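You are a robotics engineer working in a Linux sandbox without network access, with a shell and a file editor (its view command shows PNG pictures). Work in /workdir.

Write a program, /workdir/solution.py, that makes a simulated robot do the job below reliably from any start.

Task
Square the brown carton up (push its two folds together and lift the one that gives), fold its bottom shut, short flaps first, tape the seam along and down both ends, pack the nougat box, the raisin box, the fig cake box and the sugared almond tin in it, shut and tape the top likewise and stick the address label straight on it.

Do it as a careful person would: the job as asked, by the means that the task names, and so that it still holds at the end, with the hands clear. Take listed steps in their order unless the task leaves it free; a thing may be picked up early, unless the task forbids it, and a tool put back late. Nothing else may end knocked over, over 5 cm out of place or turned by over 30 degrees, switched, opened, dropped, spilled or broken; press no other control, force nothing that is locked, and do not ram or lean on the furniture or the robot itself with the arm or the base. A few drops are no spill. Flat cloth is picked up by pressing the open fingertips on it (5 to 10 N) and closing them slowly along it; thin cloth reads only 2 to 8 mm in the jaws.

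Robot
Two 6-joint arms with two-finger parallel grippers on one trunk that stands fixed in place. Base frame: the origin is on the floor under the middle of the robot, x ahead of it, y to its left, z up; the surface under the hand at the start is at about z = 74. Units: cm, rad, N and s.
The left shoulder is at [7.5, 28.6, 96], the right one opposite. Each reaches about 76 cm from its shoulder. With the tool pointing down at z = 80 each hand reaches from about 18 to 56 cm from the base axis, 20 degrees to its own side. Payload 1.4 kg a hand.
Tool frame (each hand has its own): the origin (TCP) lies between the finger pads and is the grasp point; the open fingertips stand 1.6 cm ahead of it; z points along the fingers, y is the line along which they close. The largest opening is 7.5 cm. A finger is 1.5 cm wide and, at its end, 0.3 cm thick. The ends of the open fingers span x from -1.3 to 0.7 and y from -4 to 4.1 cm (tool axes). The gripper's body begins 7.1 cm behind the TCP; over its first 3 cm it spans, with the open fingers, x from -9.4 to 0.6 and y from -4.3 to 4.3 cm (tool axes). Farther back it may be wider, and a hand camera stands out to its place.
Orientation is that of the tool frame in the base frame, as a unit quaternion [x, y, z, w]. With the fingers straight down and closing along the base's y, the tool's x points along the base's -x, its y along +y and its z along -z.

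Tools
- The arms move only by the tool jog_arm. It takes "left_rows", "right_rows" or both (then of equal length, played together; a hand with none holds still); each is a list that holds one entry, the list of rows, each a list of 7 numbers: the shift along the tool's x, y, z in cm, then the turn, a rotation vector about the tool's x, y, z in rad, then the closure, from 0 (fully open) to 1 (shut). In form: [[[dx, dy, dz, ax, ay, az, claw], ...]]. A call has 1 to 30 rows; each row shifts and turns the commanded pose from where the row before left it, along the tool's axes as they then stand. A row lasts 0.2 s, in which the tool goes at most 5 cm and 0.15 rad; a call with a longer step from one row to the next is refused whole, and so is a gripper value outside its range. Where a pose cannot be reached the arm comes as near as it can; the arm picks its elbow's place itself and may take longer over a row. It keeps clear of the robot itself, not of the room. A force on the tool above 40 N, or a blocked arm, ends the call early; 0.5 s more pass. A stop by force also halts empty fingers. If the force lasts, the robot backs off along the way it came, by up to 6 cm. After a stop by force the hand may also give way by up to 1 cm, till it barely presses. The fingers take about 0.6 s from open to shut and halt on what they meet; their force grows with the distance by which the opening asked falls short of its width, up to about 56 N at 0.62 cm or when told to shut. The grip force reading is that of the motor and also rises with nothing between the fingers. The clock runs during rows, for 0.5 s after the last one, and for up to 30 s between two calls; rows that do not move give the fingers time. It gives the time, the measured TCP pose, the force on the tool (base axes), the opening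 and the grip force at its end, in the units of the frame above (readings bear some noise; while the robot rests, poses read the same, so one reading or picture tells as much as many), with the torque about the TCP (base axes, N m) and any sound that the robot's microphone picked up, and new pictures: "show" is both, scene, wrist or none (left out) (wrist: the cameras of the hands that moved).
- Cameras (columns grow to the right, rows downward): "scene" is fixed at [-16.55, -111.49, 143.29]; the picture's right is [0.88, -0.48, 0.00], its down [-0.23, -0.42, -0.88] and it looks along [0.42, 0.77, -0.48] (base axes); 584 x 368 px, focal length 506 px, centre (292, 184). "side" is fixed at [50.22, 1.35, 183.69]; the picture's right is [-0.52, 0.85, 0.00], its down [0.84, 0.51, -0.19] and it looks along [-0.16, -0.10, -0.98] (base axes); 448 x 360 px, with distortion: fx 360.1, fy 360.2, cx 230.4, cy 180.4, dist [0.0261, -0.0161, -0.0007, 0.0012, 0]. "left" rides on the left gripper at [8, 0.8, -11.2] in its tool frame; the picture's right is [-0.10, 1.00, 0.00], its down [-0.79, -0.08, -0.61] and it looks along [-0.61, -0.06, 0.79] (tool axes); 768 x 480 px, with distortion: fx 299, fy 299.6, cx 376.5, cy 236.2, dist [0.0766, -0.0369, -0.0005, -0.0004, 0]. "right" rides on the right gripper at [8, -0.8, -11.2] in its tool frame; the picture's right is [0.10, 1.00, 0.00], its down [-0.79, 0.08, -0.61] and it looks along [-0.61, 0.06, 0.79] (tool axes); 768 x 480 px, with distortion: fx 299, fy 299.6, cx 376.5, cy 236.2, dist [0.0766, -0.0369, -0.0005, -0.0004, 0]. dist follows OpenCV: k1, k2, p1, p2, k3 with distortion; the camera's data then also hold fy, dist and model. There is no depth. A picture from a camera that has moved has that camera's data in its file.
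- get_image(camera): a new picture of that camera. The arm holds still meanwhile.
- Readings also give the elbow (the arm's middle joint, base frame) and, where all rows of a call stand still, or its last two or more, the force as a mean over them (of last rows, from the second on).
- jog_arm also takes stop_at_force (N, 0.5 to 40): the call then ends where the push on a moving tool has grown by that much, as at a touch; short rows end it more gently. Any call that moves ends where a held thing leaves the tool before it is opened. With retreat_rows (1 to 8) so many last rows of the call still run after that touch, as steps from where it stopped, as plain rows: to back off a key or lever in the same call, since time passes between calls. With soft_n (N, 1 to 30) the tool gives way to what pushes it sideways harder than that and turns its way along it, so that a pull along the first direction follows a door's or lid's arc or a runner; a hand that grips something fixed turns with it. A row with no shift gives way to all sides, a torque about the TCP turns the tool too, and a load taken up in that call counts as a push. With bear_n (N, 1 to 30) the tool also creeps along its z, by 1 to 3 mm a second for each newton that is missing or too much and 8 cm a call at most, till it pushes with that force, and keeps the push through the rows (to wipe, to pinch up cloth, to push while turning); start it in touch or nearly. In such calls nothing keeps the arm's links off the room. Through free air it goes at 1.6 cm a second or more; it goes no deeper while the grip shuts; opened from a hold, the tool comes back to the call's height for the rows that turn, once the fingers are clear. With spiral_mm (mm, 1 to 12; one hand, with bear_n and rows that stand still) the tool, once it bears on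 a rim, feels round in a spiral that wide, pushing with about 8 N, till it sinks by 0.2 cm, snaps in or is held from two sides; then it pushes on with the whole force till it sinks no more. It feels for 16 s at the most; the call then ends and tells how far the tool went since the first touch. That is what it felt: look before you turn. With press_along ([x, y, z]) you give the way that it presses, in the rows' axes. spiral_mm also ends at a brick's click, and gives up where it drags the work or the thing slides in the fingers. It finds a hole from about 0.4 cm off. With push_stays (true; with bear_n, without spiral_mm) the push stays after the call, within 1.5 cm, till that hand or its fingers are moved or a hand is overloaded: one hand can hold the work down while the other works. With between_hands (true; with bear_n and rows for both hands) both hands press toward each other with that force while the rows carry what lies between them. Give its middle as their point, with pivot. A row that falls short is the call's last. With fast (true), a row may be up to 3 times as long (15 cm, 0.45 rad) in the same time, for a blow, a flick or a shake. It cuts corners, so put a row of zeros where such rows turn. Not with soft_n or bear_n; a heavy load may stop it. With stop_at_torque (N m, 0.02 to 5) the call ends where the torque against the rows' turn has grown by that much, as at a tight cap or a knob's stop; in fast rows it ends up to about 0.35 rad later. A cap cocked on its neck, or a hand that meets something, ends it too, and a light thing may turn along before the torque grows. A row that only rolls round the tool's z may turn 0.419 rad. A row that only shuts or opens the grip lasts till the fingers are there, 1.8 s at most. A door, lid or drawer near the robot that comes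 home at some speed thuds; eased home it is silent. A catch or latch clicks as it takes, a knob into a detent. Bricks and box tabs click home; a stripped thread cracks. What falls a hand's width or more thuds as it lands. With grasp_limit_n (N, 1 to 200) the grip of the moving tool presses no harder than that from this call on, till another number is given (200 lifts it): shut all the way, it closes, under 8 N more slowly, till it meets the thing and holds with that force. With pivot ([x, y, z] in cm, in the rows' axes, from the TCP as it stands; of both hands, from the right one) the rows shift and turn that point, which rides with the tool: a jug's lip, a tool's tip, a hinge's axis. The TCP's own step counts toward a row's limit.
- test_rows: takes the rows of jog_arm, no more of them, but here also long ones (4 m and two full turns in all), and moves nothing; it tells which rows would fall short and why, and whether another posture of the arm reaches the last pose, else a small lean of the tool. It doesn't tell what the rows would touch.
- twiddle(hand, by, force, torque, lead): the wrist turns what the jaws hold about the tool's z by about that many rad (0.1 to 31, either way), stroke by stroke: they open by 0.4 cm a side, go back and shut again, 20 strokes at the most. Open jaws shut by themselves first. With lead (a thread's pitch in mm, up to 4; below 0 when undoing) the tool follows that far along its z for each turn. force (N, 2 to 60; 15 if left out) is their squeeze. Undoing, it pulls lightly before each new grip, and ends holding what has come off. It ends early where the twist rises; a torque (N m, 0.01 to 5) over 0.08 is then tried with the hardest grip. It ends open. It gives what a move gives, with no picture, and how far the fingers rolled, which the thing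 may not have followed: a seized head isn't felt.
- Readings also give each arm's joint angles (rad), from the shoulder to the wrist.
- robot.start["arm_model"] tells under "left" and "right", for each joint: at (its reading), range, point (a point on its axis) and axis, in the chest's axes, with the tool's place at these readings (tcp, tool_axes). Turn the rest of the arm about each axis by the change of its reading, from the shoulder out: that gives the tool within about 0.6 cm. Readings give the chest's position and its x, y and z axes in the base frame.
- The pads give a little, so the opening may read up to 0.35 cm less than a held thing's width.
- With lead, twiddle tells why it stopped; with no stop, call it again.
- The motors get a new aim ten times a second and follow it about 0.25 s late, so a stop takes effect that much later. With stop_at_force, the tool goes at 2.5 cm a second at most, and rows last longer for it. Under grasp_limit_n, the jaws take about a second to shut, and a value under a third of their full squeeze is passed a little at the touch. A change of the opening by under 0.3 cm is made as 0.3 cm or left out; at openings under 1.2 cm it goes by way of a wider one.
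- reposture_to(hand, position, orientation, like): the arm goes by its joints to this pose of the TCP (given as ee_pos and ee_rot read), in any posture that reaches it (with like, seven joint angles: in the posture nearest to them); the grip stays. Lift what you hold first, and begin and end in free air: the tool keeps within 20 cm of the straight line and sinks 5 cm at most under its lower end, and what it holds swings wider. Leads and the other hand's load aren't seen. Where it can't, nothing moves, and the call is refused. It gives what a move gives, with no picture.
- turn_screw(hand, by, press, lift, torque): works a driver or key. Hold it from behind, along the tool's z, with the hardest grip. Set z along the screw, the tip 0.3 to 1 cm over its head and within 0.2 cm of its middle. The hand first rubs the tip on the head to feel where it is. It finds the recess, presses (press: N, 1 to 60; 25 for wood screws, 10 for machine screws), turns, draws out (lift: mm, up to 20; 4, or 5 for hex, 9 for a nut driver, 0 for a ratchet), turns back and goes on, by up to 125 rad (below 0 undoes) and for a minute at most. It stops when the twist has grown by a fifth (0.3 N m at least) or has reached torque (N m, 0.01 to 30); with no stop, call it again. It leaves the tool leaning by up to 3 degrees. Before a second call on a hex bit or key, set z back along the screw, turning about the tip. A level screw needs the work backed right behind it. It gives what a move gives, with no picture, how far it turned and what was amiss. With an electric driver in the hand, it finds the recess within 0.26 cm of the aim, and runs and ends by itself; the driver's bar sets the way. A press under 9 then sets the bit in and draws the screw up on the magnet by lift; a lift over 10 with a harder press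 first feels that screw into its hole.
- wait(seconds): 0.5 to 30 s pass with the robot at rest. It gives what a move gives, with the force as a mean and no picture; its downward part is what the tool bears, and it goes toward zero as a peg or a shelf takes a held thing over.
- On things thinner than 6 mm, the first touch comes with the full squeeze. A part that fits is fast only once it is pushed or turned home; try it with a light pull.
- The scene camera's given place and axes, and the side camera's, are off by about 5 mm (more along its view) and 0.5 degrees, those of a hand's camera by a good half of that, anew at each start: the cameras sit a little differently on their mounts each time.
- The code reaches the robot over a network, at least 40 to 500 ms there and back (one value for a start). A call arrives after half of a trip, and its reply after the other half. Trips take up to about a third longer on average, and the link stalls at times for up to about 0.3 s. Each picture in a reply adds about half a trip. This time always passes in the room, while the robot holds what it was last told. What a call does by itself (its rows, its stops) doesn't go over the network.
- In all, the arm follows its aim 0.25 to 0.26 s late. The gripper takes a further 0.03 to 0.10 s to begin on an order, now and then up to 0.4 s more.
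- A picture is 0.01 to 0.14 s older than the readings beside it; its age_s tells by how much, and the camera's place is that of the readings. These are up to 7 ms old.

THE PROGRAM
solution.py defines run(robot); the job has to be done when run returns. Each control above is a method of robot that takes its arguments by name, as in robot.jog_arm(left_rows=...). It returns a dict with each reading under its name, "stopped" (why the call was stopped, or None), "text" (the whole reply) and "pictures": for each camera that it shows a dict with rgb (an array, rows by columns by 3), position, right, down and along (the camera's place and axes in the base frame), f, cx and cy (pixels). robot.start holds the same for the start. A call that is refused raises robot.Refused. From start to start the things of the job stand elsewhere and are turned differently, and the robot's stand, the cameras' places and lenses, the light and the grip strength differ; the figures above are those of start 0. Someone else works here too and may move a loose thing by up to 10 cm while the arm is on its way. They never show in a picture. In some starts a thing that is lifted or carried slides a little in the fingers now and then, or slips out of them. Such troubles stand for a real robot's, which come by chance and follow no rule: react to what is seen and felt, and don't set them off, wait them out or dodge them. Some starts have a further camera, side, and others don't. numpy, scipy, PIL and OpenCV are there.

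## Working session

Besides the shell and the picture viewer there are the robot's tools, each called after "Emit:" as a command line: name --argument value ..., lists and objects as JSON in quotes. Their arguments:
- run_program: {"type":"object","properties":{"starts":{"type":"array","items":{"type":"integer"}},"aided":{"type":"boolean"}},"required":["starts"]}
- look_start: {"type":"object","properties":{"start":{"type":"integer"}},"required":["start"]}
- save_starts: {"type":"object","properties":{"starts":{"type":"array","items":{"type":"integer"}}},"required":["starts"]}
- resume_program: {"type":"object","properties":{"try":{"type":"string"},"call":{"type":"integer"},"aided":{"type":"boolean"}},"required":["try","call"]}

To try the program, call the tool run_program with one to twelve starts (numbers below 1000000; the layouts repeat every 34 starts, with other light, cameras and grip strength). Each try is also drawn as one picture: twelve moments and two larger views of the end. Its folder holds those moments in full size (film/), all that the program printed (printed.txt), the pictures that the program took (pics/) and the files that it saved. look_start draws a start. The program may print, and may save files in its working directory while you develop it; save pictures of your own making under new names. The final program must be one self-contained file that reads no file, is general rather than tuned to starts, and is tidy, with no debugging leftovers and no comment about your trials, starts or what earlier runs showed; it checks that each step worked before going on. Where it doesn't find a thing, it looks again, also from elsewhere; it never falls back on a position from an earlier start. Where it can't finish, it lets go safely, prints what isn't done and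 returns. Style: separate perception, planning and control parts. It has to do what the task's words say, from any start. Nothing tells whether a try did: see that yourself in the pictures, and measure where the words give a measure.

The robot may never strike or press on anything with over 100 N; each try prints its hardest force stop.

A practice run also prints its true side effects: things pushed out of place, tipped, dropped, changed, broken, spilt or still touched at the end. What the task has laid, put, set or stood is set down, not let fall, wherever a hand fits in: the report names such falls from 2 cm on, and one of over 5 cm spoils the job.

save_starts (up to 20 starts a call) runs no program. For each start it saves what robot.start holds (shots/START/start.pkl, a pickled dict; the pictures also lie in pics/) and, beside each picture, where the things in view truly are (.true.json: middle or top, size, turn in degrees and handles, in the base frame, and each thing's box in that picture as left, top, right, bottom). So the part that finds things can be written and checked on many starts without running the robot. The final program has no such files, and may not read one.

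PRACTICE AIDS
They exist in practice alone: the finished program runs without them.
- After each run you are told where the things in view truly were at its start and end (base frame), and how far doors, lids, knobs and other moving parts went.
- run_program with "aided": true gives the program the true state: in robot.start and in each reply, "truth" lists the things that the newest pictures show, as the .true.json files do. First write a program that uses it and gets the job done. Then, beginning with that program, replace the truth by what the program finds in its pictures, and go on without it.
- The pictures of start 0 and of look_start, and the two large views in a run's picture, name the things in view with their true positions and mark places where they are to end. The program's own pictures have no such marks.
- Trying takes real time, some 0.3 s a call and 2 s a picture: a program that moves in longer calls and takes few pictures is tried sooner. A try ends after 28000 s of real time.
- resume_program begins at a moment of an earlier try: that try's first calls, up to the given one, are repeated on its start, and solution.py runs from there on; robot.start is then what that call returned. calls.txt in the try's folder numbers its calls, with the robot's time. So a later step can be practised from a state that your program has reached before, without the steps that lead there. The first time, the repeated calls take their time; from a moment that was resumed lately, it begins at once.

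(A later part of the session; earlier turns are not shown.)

```bash
cd /workdir; mkdir -p tools view; cat > tools/up.py <<'E'
import sys,cv2
# up.py in out scale [x0 y0 x1 y1]
im=cv2.imread(sys.argv[1]); s=float(sys.argv[3])
if len(sys.argv)>4:
    x0,y0,x1,y1=map(int,sys.argv[4:8]); im=im[y0:y1,x0:x1]
cv2.imwrite(sys.argv[2],cv2.resize(im,None,fx=s,fy=s,interpolation=cv2.INTER_CUBIC))
E
python3 tools/up.py shots/0/pics/000_scene.png view/a.png 3 180 50 584 368
python3 tools/up.py shots/0/pics/000_side.png view/b.png 3
python3 - <<'E'
import json,glob
for s in range(34):
    T={}
    for c in ['scene','right','left','side']:
        try:
            for t in json.load(open(f'shots/{s}/pics/000_{c}.true.json'))['things']: T[t['name']]=t
        except FileNotFoundError: print('no',c)
    print(s)
    for n,t in T.items():
        if 'flap' in n or 'wall' in n: continue
        print('   ',n,t.get('centre',t.get('top')),t.get('size'),t.get('yaw'),t.get('tilt'),t.get('foot_top_z'))
E
```

```text
0
    brown carton [39.7, -14.5, 74.2] [22.0, 9.6, 0.4] -90.0 0 [74.0, 74.3]
    nougat box [41.9, 23.6, 75.2] [13.0, 5.2, 2.4] 100.0 0 [74.0, 76.4]
    brown carton inside [35.5, -14.5, 81.8] [20.8, 13.8] -90.0 None None
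    raisin box [25.4, 20.5, 75.8] [8.5, 5.0, 3.6] 149.0 0 [74.0, 77.6]
    fig cake box [28.2, 6.5, 75.5] [8.0, 5.0, 3.0] -4.0 0 [74.0, 77.0]
    sugared almond tin [41.0, 0.7, 76.9] [5.2, 5.2, 5.8] 12.0 0 [74.0, 79.8]
    address label [50.2, 13.0, 81.5] [7.6, 11.4, 0.0] -90.0 0 [81.4, 81.6]
1
    brown carton [41.6, -12.6, 74.2] [22.0, 9.6, 0.4] 13.0 0 [74.0, 74.3]
    nougat box [44.6, 18.9, 75.2] [13.0, 5.2, 2.4] -85.0 0 [74.0, 76.4]
    brown carton inside [42.5, -16.7, 81.8] [20.8, 13.8] 13.0 None None
    raisin box [32.8, 20.9, 75.8] [8.5, 5.0, 3.6] 148.0 0 [74.0, 77.6]
    fig cake box [33.5, 9.4, 75.5] [8.0, 5.0, 3.0] 171.0 0 [74.0, 77.0]
    sugared almond tin [42.4, 34.7, 76.9] [5.2, 5.2, 5.8] 53.0 0 [74.0, 79.8]
    address label [55.7, 14.3, 81.5] [7.6, 11.4, 0.0] -101.0 0 [81.4, 81.6]
2
    brown carton [45.4, -28.5, 74.2] [22.0, 9.6, 0.4] -93.0 0 [74.0, 74.3]
    nougat box [44.6, 16.3, 75.2] [13.0, 5.2, 2.4] -64.0 0 [74.0, 76.4]
    brown carton inside [41.2, -28.3, 81.8] [20.8, 13.8] -93.0 None None
    raisin box [29.7, 12.6, 75.8] [8.5, 5.0, 3.6] 155.0 0 [74.0, 77.6]
    fig cake box [33.1, -8.1, 75.5] [8.0, 5.0, 3.0] -161.0 0 [74.0, 77.0]
    sugared almond tin [42.8, 3.8, 76.9] [5.2, 5.2, 5.8] -144.0 0 [74.0, 79.8]
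    address label [55.2, 3.0, 81.5] [7.6, 11.4, 0.0] -90.0 0 [81.4, 81.6]
3
    brown carton [32.0, -7.2, 74.2] [22.0, 9.6, 0.4] -68.0 0 [74.0, 74.3]
    nougat box [43.6, 16.1, 75.2] [13.0, 5.2, 2.4] -94.0 0 [74.0, 76.4]
    brown carton inside [28.1, -8.8, 81.8] [20.8, 13.8] -68.0 None None
    raisin box [33.8, 37.9, 75.8] [8.5, 5.0, 3.6] -119.0 0 [74.0, 77.6]
    fig cake box [28.2, 11.3, 75.5] [8.0, 5.0, 3.0] -172.0 0 [74.0, 77.0]
    sugared almond tin [49.4, -2.5, 76.9] [5.2, 5.2, 5.8] 165.0 0 [74.0, 79.8]
    address label [54.0, 13.4, 81.5] [7.6, 11.4, 0.0] -96.0 0 [81.4, 81.6]
4
    brown carton [43.4, -6.1, 74.2] [22.0, 9.6, 0.4] -66.0 0 [74.0, 74.3]
    nougat box [40.1, 35.7, 75.2] [13.0, 5.2, 2.4] -11.0 0 [74.0, 76.4]
    brown carton inside [39.5, -7.8, 81.8] [20.8, 13.8] -66.0 None None
    raisin box [33.5, 25.7, 75.8] [8.5, 5.0, 3.6] 76.0 0 [74.0, 77.6]
    fig cake box [38.0, 13.7, 75.5] [8.0, 5.0, 3.0] -26.0 0 [74.0, 77.0]
    sugared almond tin [50.4, 13.6, 76.9] [5.2, 5.2, 5.8] -109.0 0 [74.0, 79.8]
    address label [59.6, 22.3, 81.5] [7.6, 11.4, 0.0] -100.0 0 [81.4, 81.6]
5
    nougat box [41.8, 35.7, 75.2] [13.0, 5.2, 2.4] -58.0 0 [74.0, 76.4]
    brown carton inside [44.6, -9.7, 81.8] [20.8, 13.8] -90.0 None None
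    raisin box [30.8, 22.4, 75.8] [8.5, 5.0, 3.6] -41.0 0 [74.0, 77.6]
    fig cake box [29.8, 9.6, 75.5] [8.0, 5.0, 3.0] 7.0 0 [74.0, 77.0]
    sugared almond tin [39.2, 10.0, 76.9] [5.2, 5.2, 5.8] -3.0 0 [74.0, 79.8]
    address label [50.0, 14.5, 81.5] [7.6, 11.4, 0.0] -67.0 0 [81.4, 81.6]
    label feeder [52.4, 15.5, 77.7] [12.0, 11.8, 7.5] -67.0 0 [74.0, 81.5]
6
    brown carton [46.1, -13.7, 74.2] [22.0, 9.6, 0.4] -73.0 0 [74.0, 74.3]
    nougat box [40.2, 24.3, 75.2] [13.0, 5.2, 2.4] -82.0 0 [74.0, 76.4]
    brown carton inside [42.1, -14.9, 81.8] [20.8, 13.8] -73.0 None None
    raisin box [30.8, 20.8, 75.8] [8.5, 5.0, 3.6] -107.0 0 [74.0, 77.6]
    fig cake box [35.3, 9.8, 75.5] [8.0, 5.0, 3.0] 35.0 0 [74.0, 77.0]
    sugared almond tin [51.9, 8.8, 76.9] [5.2, 5.2, 5.8] -49.0 0 [74.0, 79.8]
    address label [61.1, 10.9, 81.5] [7.6, 11.4, 0.0] -91.0 0 [81.4, 81.6]
    label feeder [63.7, 10.8, 77.7] [12.0, 11.8, 7.5] -91.0 0 [74.0, 81.5]
7
    nougat box [52.7, 25.5, 75.2] [13.0, 5.2, 2.4] -70.0 0 [74.0, 76.4]
    brown carton inside [50.5, -18.0, 81.8] [20.8, 13.8] -107.0 None None
    raisin box [40.3, 20.7, 75.8] [8.5, 5.0, 3.6] -137.0 0 [74.0, 77.6]
    fig cake box [39.9, 8.9, 75.5] [8.0, 5.0, 3.0] 104.0 0 [74.0, 77.0]
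    sugared almond tin [77.9, 5.6, 76.9] [5.2, 5.2, 5.8] -7.0 0 [74.0, 79.8]
    address label [52.6, 4.8, 81.5] [7.6, 11.4, 0.0] -122.0 0 [81.4, 81.6]
    label feeder [54.8, 3.4, 77.7] [12.0, 11.8, 7.5] -122.0 0 [74.0, 81.5]
8
    brown carton [44.7, -4.5, 74.2] [22.0, 9.6, 0.4] -90.0 0 [74.0, 74.3]
    nougat box [39.6, 37.1, 75.2] [13.0, 5.2, 2.4] -98.0 0 [74.0, 76.4]
    brown carton inside [40.5, -4.5, 81.8] [20.8, 13.8] -90.0 None None
    raisin box [32.9, 23.4, 75.8] [8.5, 5.0, 3.6] 22.0 0 [74.0, 77.6]
    fig cake box [29.1, 12.1, 75.5] [8.0, 5.0, 3.0] 95.0 0 [74.0, 77.0]
    sugared almond tin [50.3, 34.2, 76.9] [5.2, 5.2, 5.8] -42.0 0 [74.0, 79.8]
    address label [55.2, 23.0, 81.5] [7.6, 11.4, 0.0] -90.0 0 [81.4, 81.6]
    label feeder [57.8, 23.0, 77.7] [12.0, 11.8, 7.5] -90.0 0 [74.0, 81.5]
9
    nougat box [50.1, 32.0, 75.2] [13.0, 5.2, 2.4] -60.0 0 [74.0, 76.4]
    brown carton inside [48.5, -13.7, 81.8] [20.8, 13.8] -75.0 None None
    raisin box [38.7, 18.8, 75.8] [8.5, 5.0, 3.6] -66.0 0 [74.0, 77.6]
    fig cake box [36.9, 7.0, 75.5] [8.0, 5.0, 3.0] -87.0 0 [74.0, 77.0]
    sugared almond tin [45.4, 7.3, 76.9] [5.2, 5.2, 5.8] 66.0 0 [74.0, 79.8]
    address label [65.7, 18.3, 81.5] [7.6, 11.4, 0.0] -85.0 0 [81.4, 81.6]
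    label feeder [68.3, 18.5, 77.7] [12.0, 11.8, 7.5] -85.0 0 [74.0, 81.5]
10
    brown carton [43.1, -8.8, 74.2] [22.0, 9.6, 0.4] -76.0 0 [74.0, 74.3]
    nougat box [40.8, 8.6, 75.2] [13.0, 5.2, 2.4] 6.0 0 [74.0, 76.4]
    brown carton inside [39.0, -9.8, 81.8] [20.8, 13.8] -76.0 None None
    raisin box [34.8, 18.1, 75.8] [8.5, 5.0, 3.6] -40.0 0 [74.0, 77.6]
    fig cake box [41.2, 27.9, 75.5] [8.0, 5.0, 3.0] -176.0 0 [74.0, 77.0]
    sugared almond tin [56.3, 1.0, 76.9] [5.2, 5.2, 5.8] -67.0 0 [74.0, 79.8]
    address label [53.8, 12.7, 81.5] [7.6, 11.4, 0.0] -84.0 0 [81.4, 81.6]
11
    brown carton [45.2, -8.3, 74.2] [22.0, 9.6, 0.4] -85.0 0 [74.0, 74.3]
    nougat box [53.8, 30.6, 75.2] [13.0, 5.2, 2.4] 119.0 0 [74.0, 76.4]
    brown carton inside [41.0, -8.7, 81.8] [20.8, 13.8] -85.0 None None
    raisin box [40.3, 26.6, 75.8] [8.5, 5.0, 3.6] -96.0 0 [74.0, 77.6]
    fig cake box [45.6, 11.7, 75.5] [8.0, 5.0, 3.0] -75.0 0 [74.0, 77.0]
    sugared almond tin [73.0, 27.4, 76.9] [5.2, 5.2, 5.8] 70.0 0 [74.0, 79.8]
    address label [57.6, 12.5, 81.5] [7.6, 11.4, 0.0] -95.0 0 [81.4, 81.6]
12
    brown carton [42.2, -16.8, 74.2] [22.0, 9.6, 0.4] -57.0 0 [74.0, 74.3]
    nougat box [40.7, 22.8, 75.2] [13.0, 5.2, 2.4] 109.0 0 [74.0, 76.4]
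    brown carton inside [38.6, -19.1, 81.8] [20.8, 13.8] -57.0 None None
    raisin box [51.9, 3.7, 75.8] [8.5, 5.0, 3.6] 71.0 0 [74.0, 77.6]
    fig cake box [39.5, 6.7, 75.5] [8.0, 5.0, 3.0] 132.0 0 [74.0, 77.0]
    sugared almond tin [61.9, 3.7, 76.9] [5.2, 5.2, 5.8] 132.0 0 [74.0, 79.8]
    address label [54.0, 19.5, 81.5] [7.6, 11.4, 0.0] -103.0 0 [81.4, 81.6]
    label feeder [56.6, 18.9, 77.7] [12.0, 11.8, 7.5] -103.0 0 [74.0, 81.5]
13
    brown carton [43.7, -14.0, 74.2] [22.0, 9.6, 0.4] -9.0 0 [74.0, 74.3]
    nougat box [48.0, 15.3, 75.2] [13.0, 5.2, 2.4] -96.0 0 [74.0, 76.4]
    brown carton inside [43.0, -18.2, 81.8] [20.8, 13.8] -9.0 None None
    raisin box [38.1, 30.1, 75.8] [8.5, 5.0, 3.6] -29.0 0 [74.0, 77.6]
    fig cake box [37.8, 12.7, 75.5] [8.0, 5.0, 3.0] 10.0 0 [74.0, 77.0]
    sugared almond tin [55.1, 0.6, 76.9] [5.2, 5.2, 5.8] -107.0 0 [74.0, 79.8]
    address label [57.8, 19.2, 81.5] [7.6, 11.4, 0.0] -74.0 0 [81.4, 81.6]
14
    brown carton [54.7, -19.5, 74.2] [22.0, 9.6, 0.4] -90.0 0 [74.0, 74.3]
    nougat box [53.2, 11.5, 75.2] [13.0, 5.2, 2.4] -88.0 0 [74.0, 76.4]
    brown carton inside [50.5, -19.5, 81.8] [20.8, 13.8] -90.0 None None
    raisin box [44.0, 20.5, 75.8] [8.5, 5.0, 3.6] -137.0 0 [74.0, 77.6]
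    fig cake box [45.9, 4.4, 75.5] [8.0, 5.0, 3.0] 82.0 0 [74.0, 77.0]
    sugared almond tin [56.6, -0.8, 76.9] [5.2, 5.2, 5.8] -113.0 0 [74.0, 79.8]
    address label [65.2, 8.0, 81.5] [7.6, 11.4, 0.0] -90.0 0 [81.4, 81.6]
15
    brown carton [49.3, -23.3, 74.2] [22.0, 9.6, 0.4] -63.0 0 [74.0, 74.3]
    nougat box [50.5, 16.5, 75.2] [13.0, 5.2, 2.4] -77.0 0 [74.0, 76.4]
    brown carton inside [45.5, -25.2, 81.8] [20.8, 13.8] -63.0 None None
    raisin box [40.9, 28.1, 75.8] [8.5, 5.0, 3.6] -98.0 0 [74.0, 77.6]
    fig cake box [38.1, 9.9, 75.5] [8.0, 5.0, 3.0] 3.0 0 [74.0, 77.0]
    sugared almond tin [41.2, -1.8, 76.9] [5.2, 5.2, 5.8] -87.0 0 [74.0, 79.8]
    address label [61.1, 9.2, 81.5] [7.6, 11.4, 0.0] -106.0 0 [81.4, 81.6]
16
    brown carton [40.9, -21.9, 74.2] [22.0, 9.6, 0.4] -77.0 0 [74.0, 74.3]
    nougat box [40.3, 6.1, 75.2] [13.0, 5.2, 2.4] -90.0 0 [74.0, 76.4]
    brown carton inside [36.8, -22.9, 81.8] [20.8, 13.8] -77.0 None None
    raisin box [28.9, 9.1, 75.8] [8.5, 5.0, 3.6] -167.0 0 [74.0, 77.6]
    fig cake box [27.2, -6.8, 75.5] [8.0, 5.0, 3.0] -79.0 0 [74.0, 77.0]
    sugared almond tin [57.0, -13.4, 76.9] [5.2, 5.2, 5.8] -147.0 0 [74.0, 79.8]
    address label [55.4, 2.7, 81.5] [7.6, 11.4, 0.0] -74.0 0 [81.4, 81.6]
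17
    brown carton [51.0, -21.1, 74.2] [22.0, 9.6, 0.4] -90.0 0 [74.0, 74.3]
    nougat box [51.6, 1.0, 75.2] [13.0, 5.2, 2.4] -116.0 0 [74.0, 76.4]
    brown carton inside [46.8, -21.1, 81.8] [20.8, 13.8] -90.0 None None
    raisin box [39.7, 16.2, 75.8] [8.5, 5.0, 3.6] -127.0 0 [74.0, 77.6]
    fig cake box [40.7, -1.2, 75.5] [8.0, 5.0, 3.0] -72.0 0 [74.0, 77.0]
    sugared almond tin [49.4, 14.7, 76.9] [5.2, 5.2, 5.8] 12.0 0 [74.0, 79.8]
    address label [62.8, 12.3, 81.5] [7.6, 11.4, 0.0] -96.0 0 [81.4, 81.6]
18
    nougat box [53.2, 11.5, 75.2] [13.0, 5.2, 2.4] -88.0 0 [74.0, 76.4]
    brown carton inside [50.5, -19.5, 81.8] [20.8, 13.8] -90.0 None None
    raisin box [45.1, 19.9, 75.8] [8.5, 5.0, 3.6] 77.0 0 [74.0, 77.6]
    fig cake box [42.0, -2.2, 75.5] [8.0, 5.0, 3.0] -46.0 0 [74.0, 77.0]
    sugared almond tin [62.3, -4.5, 76.9] [5.2, 5.2, 5.8] -86.0 0 [74.0, 79.8]
    address label [65.2, 8.0, 81.5] [7.6, 11.4, 0.0] -90.0 0 [81.4, 81.6]
    label feeder [67.8, 8.0, 77.7] [12.0, 11.8, 7.5] -90.0 0 [74.0, 81.5]
19
    brown carton [47.2, -31.5, 74.2] [22.0, 9.6, 0.4] -108.0 0 [74.0, 74.3]
    nougat box [46.5, 7.0, 75.2] [13.0, 5.2, 2.4] -74.0 0 [74.0, 76.4]
    brown carton inside [43.2, -30.3, 81.8] [20.8, 13.8] -108.0 None None
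    raisin box [32.6, 10.9, 75.8] [8.5, 5.0, 3.6] 47.0 0 [74.0, 77.6]
    fig cake box [32.4, -1.9, 75.5] [8.0, 5.0, 3.0] 100.0 0 [74.0, 77.0]
    sugared almond tin [34.3, -15.2, 76.9] [5.2, 5.2, 5.8] 71.0 0 [74.0, 79.8]
    address label [59.2, 1.3, 81.5] [7.6, 11.4, 0.0] -65.0 0 [81.4, 81.6]
20
    brown carton [42.9, -11.5, 74.2] [22.0, 9.6, 0.4] -103.0 0 [74.0, 74.3]
    nougat box [33.9, 26.8, 75.2] [13.0, 5.2, 2.4] -139.0 0 [74.0, 76.4]
    brown carton inside [38.8, -10.6, 81.8] [20.8, 13.8] -103.0 None None
    raisin box [34.9, 9.3, 75.8] [8.5, 5.0, 3.6] -58.0 0 [74.0, 77.6]
    fig cake box [24.7, 9.1, 75.5] [8.0, 5.0, 3.0] 117.0 0 [74.0, 77.0]
    sugared almond tin [47.0, 9.0, 76.9] [5.2, 5.2, 5.8] -177.0 0 [74.0, 79.8]
    address label [53.2, 22.2, 81.5] [7.6, 11.4, 0.0] -106.0 0 [81.4, 81.6]
21
    brown carton [37.2, -10.8, 74.2] [22.0, 9.6, 0.4] -73.0 0 [74.0, 74.3]
    nougat box [43.1, 21.1, 75.2] [13.0, 5.2, 2.4] 81.0 0 [74.0, 76.4]
    brown carton inside [33.2, -12.0, 81.8] [20.8, 13.8] -73.0 None None
    raisin box [36.3, 33.7, 75.8] [8.5, 5.0, 3.6] -153.0 0 [74.0, 77.6]
    fig cake box [33.4, 20.9, 75.5] [8.0, 5.0, 3.0] -68.0 0 [74.0, 77.0]
    sugared almond tin [60.8, -0.9, 76.9] [5.2, 5.2, 5.8] 15.0 0 [74.0, 79.8]
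    address label [54.5, 23.8, 81.5] [7.6, 11.4, 0.0] -80.0 0 [81.4, 81.6]
    label feeder [57.0, 24.2, 77.7] [12.0, 11.8, 7.5] -80.0 0 [74.0, 81.5]
22
    brown carton [44.7, -4.5, 74.2] [22.0, 9.6, 0.4] -90.0 0 [74.0, 74.3]
    nougat box [34.7, 38.0, 75.2] [13.0, 5.2, 2.4] 35.0 0 [74.0, 76.4]
    brown carton inside [40.5, -4.5, 81.8] [20.8, 13.8] -90.0 None None
    raisin box [33.2, 25.7, 75.8] [8.5, 5.0, 3.6] 166.0 0 [74.0, 77.6]
    fig cake box [35.4, 16.1, 75.5] [8.0, 5.0, 3.0] -94.0 0 [74.0, 77.0]
    sugared almond tin [59.9, 11.7, 76.9] [5.2, 5.2, 5.8] -28.0 0 [74.0, 79.8]
    address label [55.2, 23.0, 81.5] [7.6, 11.4, 0.0] -90.0 0 [81.4, 81.6]
23
    brown carton [53.8, -28.9, 74.2] [22.0, 9.6, 0.4] -104.0 0 [74.0, 74.3]
    nougat box [54.0, 15.5, 75.2] [13.0, 5.2, 2.4] -61.0 0 [74.0, 76.4]
    brown carton inside [49.7, -27.9, 81.8] [20.8, 13.8] -104.0 None None
    raisin box [42.2, -0.5, 75.8] [8.5, 5.0, 3.6] -93.0 0 [74.0, 77.6]
    fig cake box [32.5, -3.1, 75.5] [8.0, 5.0, 3.0] 179.0 0 [74.0, 77.0]
    sugared almond tin [46.4, -10.0, 76.9] [5.2, 5.2, 5.8] -80.0 0 [74.0, 79.8]
    address label [59.8, -3.6, 81.5] [7.6, 11.4, 0.0] -68.0 0 [81.4, 81.6]
24
    brown carton [54.1, -21.1, 74.2] [22.0, 9.6, 0.4] -91.0 0 [74.0, 74.3]
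    nougat box [55.5, 21.3, 75.2] [13.0, 5.2, 2.4] -100.0 0 [74.0, 76.4]
    brown carton inside [49.9, -21.0, 81.8] [20.8, 13.8] -91.0 None None
    raisin box [43.1, 21.2, 75.8] [8.5, 5.0, 3.6] -138.0 0 [74.0, 77.6]
    fig cake box [45.5, 5.3, 75.5] [8.0, 5.0, 3.0] -50.0 0 [74.0, 77.0]
    sugared almond tin [56.7, 7.1, 76.9] [5.2, 5.2, 5.8] 87.0 0 [74.0, 79.8]
    address label [66.2, 9.0, 81.5] [7.6, 11.4, 0.0] -95.0 0 [81.4, 81.6]
25
    brown carton [47.1, -10.8, 74.2] [22.0, 9.6, 0.4] -102.0 0 [74.0, 74.3]
    nougat box [45.7, 30.7, 75.2] [13.0, 5.2, 2.4] -14.0 0 [74.0, 76.4]
    brown carton inside [43.0, -9.9, 81.8] [20.8, 13.8] -102.0 None None
    raisin box [30.5, 33.0, 75.8] [8.5, 5.0, 3.6] -172.0 0 [74.0, 77.6]
    fig cake box [36.0, 9.7, 75.5] [8.0, 5.0, 3.0] -172.0 0 [74.0, 77.0]
    sugared almond tin [47.7, 9.9, 76.9] [5.2, 5.2, 5.8] -94.0 0 [74.0, 79.8]
    address label [55.2, 18.0, 81.5] [7.6, 11.4, 0.0] -90.0 0 [81.4, 81.6]
    label feeder [57.8, 18.0, 77.7] [12.0, 11.8, 7.5] -90.0 0 [74.0, 81.5]
26
    brown carton [36.9, -3.9, 74.2] [22.0, 9.6, 0.4] -82.0 0 [74.0, 74.3]
    nougat box [48.4, 29.7, 75.2] [13.0, 5.2, 2.4] -92.0 0 [74.0, 76.4]
    brown carton inside [32.7, -4.5, 81.8] [20.8, 13.8] -82.0 None None
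    raisin box [35.5, 38.8, 75.8] [8.5, 5.0, 3.6] -137.0 0 [74.0, 77.6]
    fig cake box [33.7, 21.7, 75.5] [8.0, 5.0, 3.0] -76.0 0 [74.0, 77.0]
    sugared almond tin [36.9, 12.4, 76.9] [5.2, 5.2, 5.8] 93.0 0 [74.0, 79.8]
    address label [50.7, 15.3, 81.5] [7.6, 11.4, 0.0] -89.0 0 [81.4, 81.6]
27
    brown carton [49.6, -24.3, 74.2] [22.0, 9.6, 0.4] -104.0 0 [74.0, 74.3]
    nougat box [49.7, 15.0, 75.2] [13.0, 5.2, 2.4] 47.0 0 [74.0, 76.4]
    brown carton inside [45.5, -23.3, 81.8] [20.8, 13.8] -104.0 None None
    raisin box [37.0, 5.7, 75.8] [8.5, 5.0, 3.6] 68.0 0 [74.0, 77.6]
    fig cake box [49.4, 2.4, 75.5] [8.0, 5.0, 3.0] 26.0 0 [74.0, 77.0]
    sugared almond tin [58.8, -7.0, 76.9] [5.2, 5.2, 5.8] 88.0 0 [74.0, 79.8]
    address label [63.2, 4.3, 81.5] [7.6, 11.4, 0.0] -76.0 0 [81.4, 81.6]
28
    brown carton [53.3, -17.8, 74.2] [22.0, 9.6, 0.4] -96.0 0 [74.0, 74.3]
    nougat box [55.5, 16.9, 75.2] [13.0, 5.2, 2.4] 96.0 0 [74.0, 76.4]
    brown carton inside [49.1, -17.4, 81.8] [20.8, 13.8] -96.0 None None
    raisin box [45.1, 17.9, 75.8] [8.5, 5.0, 3.6] -153.0 0 [74.0, 77.6]
    fig cake box [49.1, 2.5, 75.5] [8.0, 5.0, 3.0] -37.0 0 [74.0, 77.0]
    sugared almond tin [38.6, -11.3, 76.9] [5.2, 5.2, 5.8] -86.0 0 [74.0, 79.8]
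    address label [67.6, 1.9, 81.5] [7.6, 11.4, 0.0] -119.0 0 [81.4, 81.6]
29
    brown carton [40.0, -20.0, 74.2] [22.0, 9.6, 0.4] -85.0 0 [74.0, 74.3]
    nougat box [43.4, 18.9, 75.2] [13.0, 5.2, 2.4] -106.0 0 [74.0, 76.4]
    brown carton inside [35.8, -20.4, 81.8] [20.8, 13.8] -85.0 None None
    raisin box [32.5, 18.2, 75.8] [8.5, 5.0, 3.6] 71.0 0 [74.0, 77.6]
    fig cake box [45.2, 0.1, 75.5] [8.0, 5.0, 3.0] -144.0 0 [74.0, 77.0]
    sugared almond tin [60.2, 18.8, 76.9] [5.2, 5.2, 5.8] -24.0 0 [74.0, 79.8]
    address label [60.4, 6.8, 81.5] [7.6, 11.4, 0.0] -94.0 0 [81.4, 81.6]
30
    brown carton [42.6, -20.8, 74.2] [22.0, 9.6, 0.4] -80.0 0 [74.0, 74.3]
    nougat box [49.7, 14.6, 75.2] [13.0, 5.2, 2.4] -106.0 0 [74.0, 76.4]
    brown carton inside [38.4, -21.6, 81.8] [20.8, 13.8] -80.0 None None
    raisin box [37.2, 9.9, 75.8] [8.5, 5.0, 3.6] 25.0 0 [74.0, 77.6]
    fig cake box [41.5, -0.7, 75.5] [8.0, 5.0, 3.0] 54.0 0 [74.0, 77.0]
    sugared almond tin [51.7, -1.4, 76.9] [5.2, 5.2, 5.8] -90.0 0 [74.0, 79.8]
    address label [65.7, 6.1, 81.5] [7.6, 11.4, 0.0] -101.0 0 [81.4, 81.6]
31
    brown carton [36.1, -16.3, 74.2] [22.0, 9.6, 0.4] -66.0 0 [74.0, 74.3]
    nougat box [37.6, 13.5, 75.2] [13.0, 5.2, 2.4] 9.0 0 [74.0, 76.4]
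    brown carton inside [32.2, -18.0, 81.8] [20.8, 13.8] -66.0 None None
    raisin box [27.0, 29.3, 75.8] [8.5, 5.0, 3.6] -93.0 0 [74.0, 77.6]
    fig cake box [29.2, 3.9, 75.5] [8.0, 5.0, 3.0] -94.0 0 [74.0, 77.0]
    sugared almond tin [45.8, 2.3, 76.9] [5.2, 5.2, 5.8] 46.0 0 [74.0, 79.8]
    address label [54.0, 16.4, 81.5] [7.6, 11.4, 0.0] -114.0 0 [81.4, 81.6]
32
    brown carton [48.8, -9.7, 74.2] [22.0, 9.6, 0.4] -91.0 0 [74.0, 74.3]
    nougat box [54.7, 22.4, 75.2] [13.0, 5.2, 2.4] -82.0 0 [74.0, 76.4]
    brown carton inside [44.6, -9.7, 81.8] [20.8, 13.8] -91.0 None None
    raisin box [44.5, 29.1, 75.8] [8.5, 5.0, 3.6] 121.0 0 [74.0, 77.6]
    fig cake box [42.2, 11.1, 75.5] [8.0, 5.0, 3.0] 133.0 0 [74.0, 77.0]
    sugared almond tin [52.6, 7.6, 76.9] [5.2, 5.2, 5.8] 176.0 0 [74.0, 79.8]
    address label [64.0, 25.8, 81.5] [7.6, 11.4, 0.0] -99.0 0 [81.4, 81.6]
33
    brown carton [40.1, -9.5, 74.2] [22.0, 9.6, 0.4] -61.0 0 [74.0, 74.3]
    nougat box [60.1, 26.2, 75.2] [13.0, 5.2, 2.4] 6.0 0 [74.0, 76.4]
    brown carton inside [36.5, -11.5, 81.8] [20.8, 13.8] -61.0 None None
    raisin box [38.1, 35.2, 75.8] [8.5, 5.0, 3.6] -101.0 0 [74.0, 77.6]
    fig cake box [42.7, 23.8, 75.5] [8.0, 5.0, 3.0] -13.0 0 [74.0, 77.0]
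    sugared almond tin [43.1, 13.2, 76.9] [5.2, 5.2, 5.8] 59.0 0 [74.0, 79.8]
    address label [56.8, 14.8, 81.5] [7.6, 11.4, 0.0] -101.0 0 [81.4, 81.6]
```

View /workdir/view/a.png

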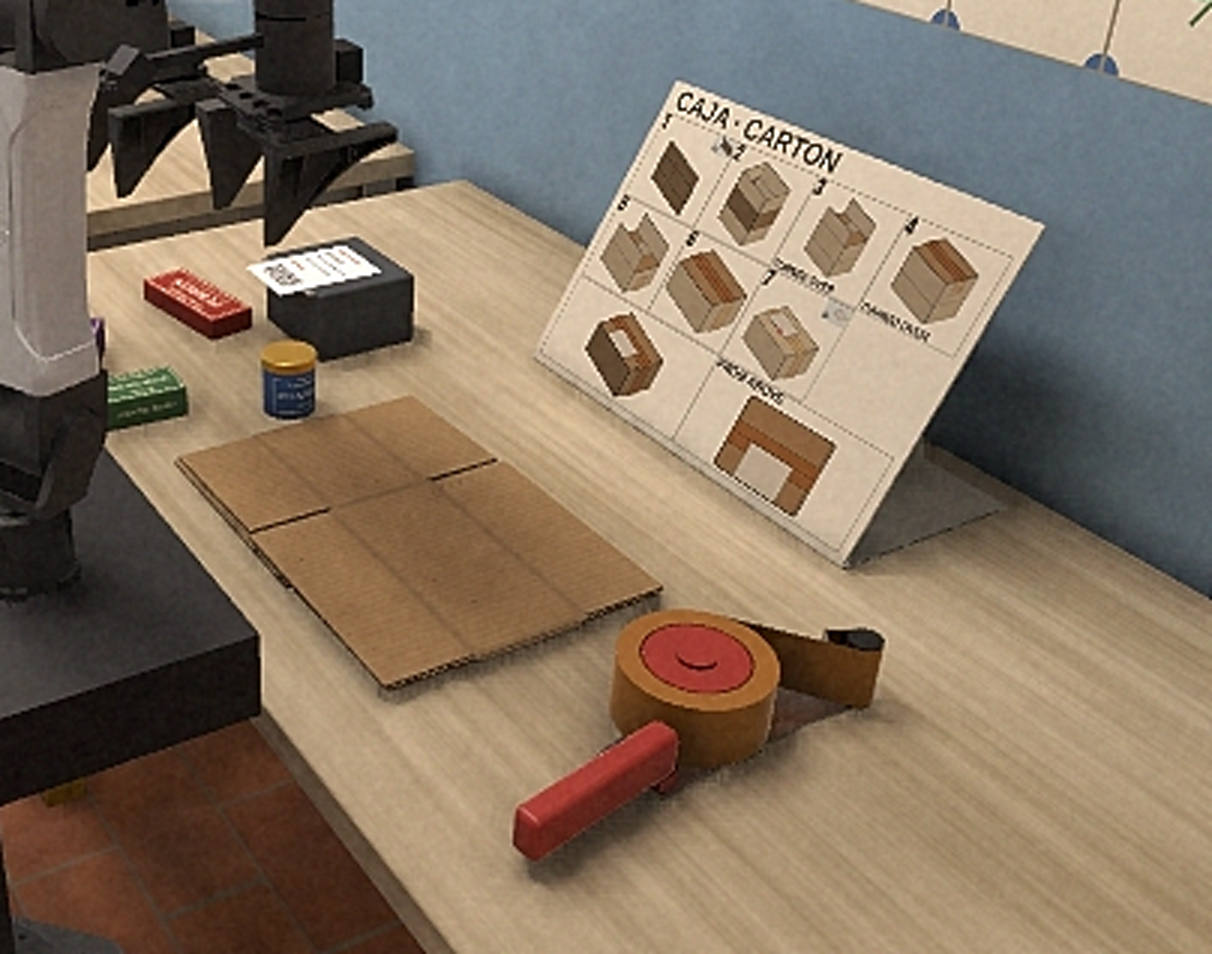

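View /workdir/view/b.png

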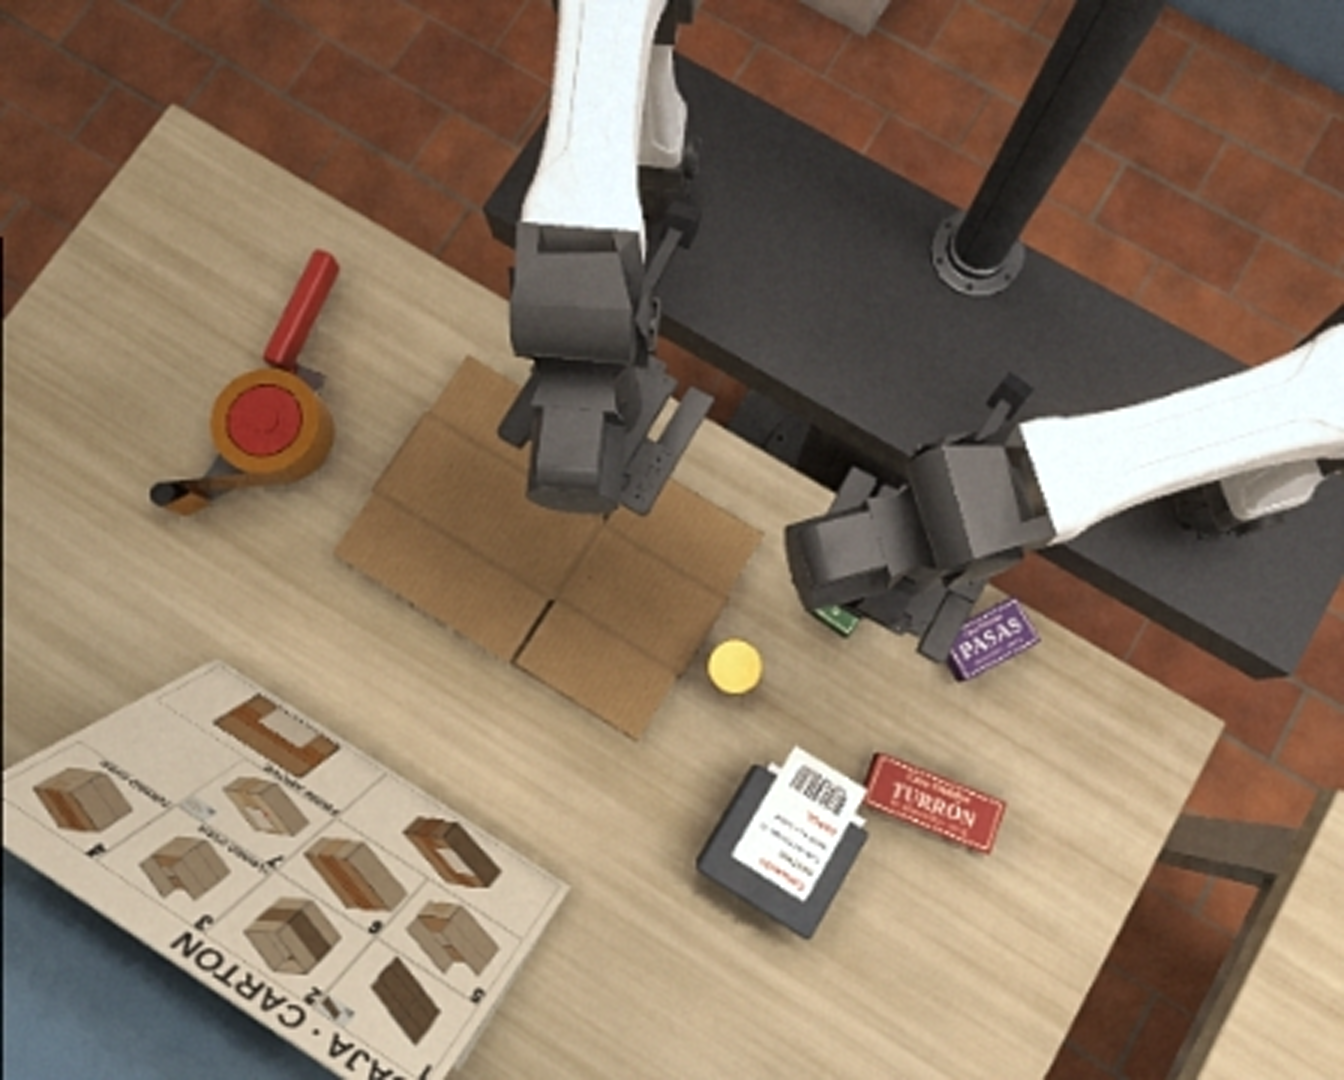

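```bash
cd /workdir; python3 - <<'E'
import cv2,numpy as np,pickle
for cam in ['side','scene']:
  for part in range(3):
    ims=[]
    for s in range(part*12,min(34,part*12+12)):
        im=cv2.imread(f'shots/{s}/pics/000_{cam}.png')
        im=cv2.resize(im,(448,360) if cam=='side' else (480,302))
        cv2.putText(im,str(s),(5,25),0,0.9,(0,255,255),2); ims.append(im)
    while len(ims)<12: ims.append(ims[0]*0)
    cv2.imwrite(f'view/m_{cam}{part}.png',np.vstack([np.hstack(ims[i:i+4]) for i in range(0,12,4)]))
for s in range(34):
    st=pickle.load(open(f'shots/{s}/start.pkl','rb'))
    P=st['pictures']
    print(s,st['left_ee_pos'],st['right_ee_pos'],[ (c,P[c]['position'].round(0).tolist(),P[c]['f'],P[c]['rgb'].shape[:2]) for c in P if c in('scene','side')],st['chest position'])
E
```

```text
0 [26.65, 7.36, 98.44] [28.84, -16.81, 102.29] [('scene', [-17.0, -111.0, 143.0], 505.5, (368, 584)), ('side', [50.0, 1.0, 184.0], 360.1, (360, 448))] [-0.02, -0.01, 96.0]
1 [26.09, 46.48, 96.1] [30.49, -13.43, 96.34] [('scene', [17.0, -88.0, 115.0], 505.5, (368, 584)), ('side', [26.0, 36.0, 184.0], 360.0, (360, 448))] [-0.0, 0.01, 96.01]
2 [30.01, 39.76, 95.94] [29.51, -29.46, 96.25] [('scene', [-10.0, -130.0, 115.0], 505.5, (368, 584)), ('side', [20.0, 8.0, 188.0], 309.6, (360, 448))] [-0.03, -0.0, 95.98]
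3 [28.79, 16.72, 98.41] [31.23, -11.7, 96.31] [('scene', [5.0, -91.0, 107.0], 482.2, (368, 584)), ('side', [16.0, -13.0, 188.0], 320.9, (360, 448))] [-0.01, -0.0, 96.01]
4 [31.48, 23.87, 98.58] [26.65, -5.33, 96.38] [('scene', [18.0, -89.0, 121.0], 505.5, (368, 584)), ('side', [24.0, -20.0, 185.0], 346.6, (360, 448))] [0.01, 0.0, 96.0]
5 [30.21, 14.71, 96.14] [31.45, -12.86, 96.64] [('scene', [-13.0, -150.0, 139.0], 505.5, (368, 584)), ('side', [27.0, 3.0, 185.0], 366.1, (360, 448))] [0.01, 0.0, 96.0]
6 [30.52, 14.44, 98.33] [28.92, -16.46, 100.53] [('scene', [-4.0, -83.0, 114.0], 481.1, (368, 584)), ('side', [74.0, 30.0, 209.0], 488.5, (360, 448))] [0.0, 0.01, 96.0]
7 [30.84, 12.45, 100.62] [30.8, -12.78, 100.53] [('scene', [16.0, 77.0, 125.0], 477.1, (368, 584)), ('side', [23.0, -48.0, 214.0], 475.2, (360, 448))] [-0.0, -0.0, 96.0]
8 [35.11, 25.44, 96.18] [26.47, -6.33, 96.29] [('scene', [-6.0, -113.0, 114.0], 505.5, (368, 584)), ('side', [54.0, -12.0, 184.0], 300.1, (360, 448))] [-0.02, 0.03, 95.99]
9 [31.59, 10.81, 96.41] [31.15, -11.79, 96.32] [('scene', [12.0, -84.0, 113.0], 505.5, (368, 584)), ('side', [29.0, -20.0, 181.0], 389.0, (360, 448))] [-0.0, -0.01, 95.99]
10 [25.64, 46.67, 95.97] [25.62, -10.01, 101.61] [('scene', [-19.0, -112.0, 132.0], 505.5, (368, 584)), ('side', [61.0, -9.0, 188.0], 319.3, (360, 448))] [-0.01, -0.01, 95.99]
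11 [24.31, 48.35, 96.0] [31.65, -10.5, 96.22] [('scene', [-15.0, -111.0, 111.0], 505.5, (368, 584)), ('side', [59.0, 3.0, 189.0], 361.3, (360, 448))] [-0.02, 0.0, 96.0]
12 [31.94, 10.91, 96.2] [32.5, -22.46, 99.91] [('scene', [22.0, -91.0, 108.0], 505.5, (368, 584)), ('side', [25.0, 22.0, 172.0], 351.4, (360, 448))] [-0.01, -0.01, 96.0]
13 [27.06, 45.33, 96.1] [31.12, -11.9, 96.35] [('scene', [-3.0, -73.0, 110.0], 505.5, (368, 584)), ('side', [58.0, 14.0, 184.0], 387.6, (360, 448))] [0.01, 0.01, 96.01]
14 [27.86, 43.59, 95.95] [30.2, -13.93, 96.21] [('scene', [-47.0, -132.0, 151.0], 505.5, (368, 584)), ('side', [36.0, -14.0, 189.0], 314.2, (360, 448))] [-0.01, 0.0, 95.99]
15 [28.61, 42.74, 96.03] [29.13, -16.13, 102.13] [('scene', [-6.0, -117.0, 137.0], 505.5, (368, 584)), ('side', [30.0, -5.0, 187.0], 334.0, (360, 448))] [0.01, -0.01, 96.01]
16 [26.85, 4.59, 100.04] [29.68, -26.04, 96.09] [('scene', [-2.0, -137.0, 134.0], 505.5, (368, 584)), ('side', [61.0, -8.0, 179.0], 335.3, (360, 448))] [0.01, -0.01, 96.0]
17 [28.52, 42.8, 99.82] [34.86, -18.56, 96.18] [('scene', [-12.0, -116.0, 128.0], 505.5, (368, 584)), ('side', [77.0, 2.0, 219.0], 488.5, (360, 448))] [-0.0, -0.0, 96.0]
18 [31.67, 11.41, 98.46] [29.39, -15.69, 102.94] [('scene', [11.0, -87.0, 126.0], 487.5, (368, 584)), ('side', [35.0, -21.0, 183.0], 348.1, (360, 448))] [-0.02, -0.01, 96.01]
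19 [30.61, 38.02, 96.34] [30.52, -24.94, 100.89] [('scene', [-20.0, -85.0, 123.0], 463.3, (368, 584)), ('side', [58.0, -22.0, 190.0], 285.6, (360, 448))] [-0.02, -0.02, 96.0]
20 [25.75, 46.77, 95.95] [30.34, -14.0, 96.19] [('scene', [-2.0, -93.0, 115.0], 495.7, (368, 584)), ('side', [4.0, -8.0, 189.0], 488.5, (360, 448))] [0.01, 0.01, 96.0]
21 [33.44, 21.02, 96.27] [25.46, -9.51, 101.96] [('scene', [11.0, -81.0, 122.0], 480.6, (368, 584)), ('side', [27.0, -26.0, 178.0], 401.2, (360, 448))] [-0.01, -0.01, 96.0]
22 [23.16, 49.86, 95.93] [26.85, -5.94, 96.2] [('scene', [8.0, -76.0, 120.0], 505.5, (368, 584)), ('side', [26.0, 7.0, 187.0], 391.7, (360, 448))] [-0.01, 0.0, 96.01]
23 [30.15, 39.53, 96.01] [34.51, -26.6, 98.37] [('scene', [-39.0, -117.0, 118.0], 505.5, (368, 584)), ('side', [69.0, -19.0, 189.0], 407.7, (360, 448))] [0.0, -0.0, 95.99]
24 [27.94, 44.15, 100.29] [33.62, -20.66, 96.22] [('scene', [-6.0, -78.0, 114.0], 477.1, (368, 584)), ('side', [29.0, 32.0, 180.0], 358.7, (360, 448))] [0.02, -0.02, 96.01]
25 [32.49, 21.99, 96.26] [25.04, -10.46, 101.62] [('scene', [14.0, 87.0, 109.0], 505.5, (368, 584)), ('side', [28.0, -14.0, 184.0], 444.6, (360, 448))] [-0.01, 0.0, 95.99]
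26 [22.44, 50.66, 96.02] [26.55, -6.15, 96.27] [('scene', [4.0, -81.0, 115.0], 495.2, (368, 584)), ('side', [16.0, 34.0, 184.0], 343.0, (360, 448))] [0.01, -0.0, 95.98]
27 [28.99, 41.34, 95.86] [29.81, -25.68, 96.14] [('scene', [35.0, 91.0, 107.0], 505.5, (368, 584)), ('side', [24.0, 15.0, 186.0], 305.2, (360, 448))] [-0.01, -0.01, 96.0]
28 [28.07, 43.37, 95.85] [37.71, -19.12, 96.19] [('scene', [2.0, -90.0, 107.0], 505.5, (368, 584)), ('side', [70.0, 18.0, 190.0], 391.1, (360, 448))] [-0.01, -0.02, 96.0]
29 [27.88, 43.55, 96.15] [34.15, -19.83, 96.28] [('scene', [-2.0, -132.0, 114.0], 505.5, (368, 584)), ('side', [11.0, -8.0, 190.0], 361.3, (360, 448))] [0.0, 0.01, 96.0]
30 [28.95, 42.02, 96.03] [35.4, -24.37, 96.18] [('scene', [13.0, -91.0, 120.0], 485.7, (368, 584)), ('side', [24.0, 17.0, 186.0], 387.9, (360, 448))] [-0.01, -0.0, 95.99]
31 [31.44, 10.91, 96.29] [35.01, -18.29, 96.22] [('scene', [9.0, -94.0, 110.0], 505.5, (368, 584)), ('side', [19.0, 1.0, 184.0], 283.9, (360, 448))] [0.0, 0.01, 95.98]
32 [24.75, 47.5, 102.13] [30.93, -12.58, 96.23] [('scene', [20.0, -84.0, 111.0], 488.4, (368, 584)), ('side', [39.0, 31.0, 185.0], 347.0, (360, 448))] [0.0, -0.01, 96.01]
33 [24.54, 48.03, 96.02] [26.03, -7.88, 100.04] [('scene', [26.0, -82.0, 123.0], 481.4, (368, 584)), ('side', [66.0, -4.0, 182.0], 304.2, (360, 448))] [0.0, 0.0, 96.0]
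```

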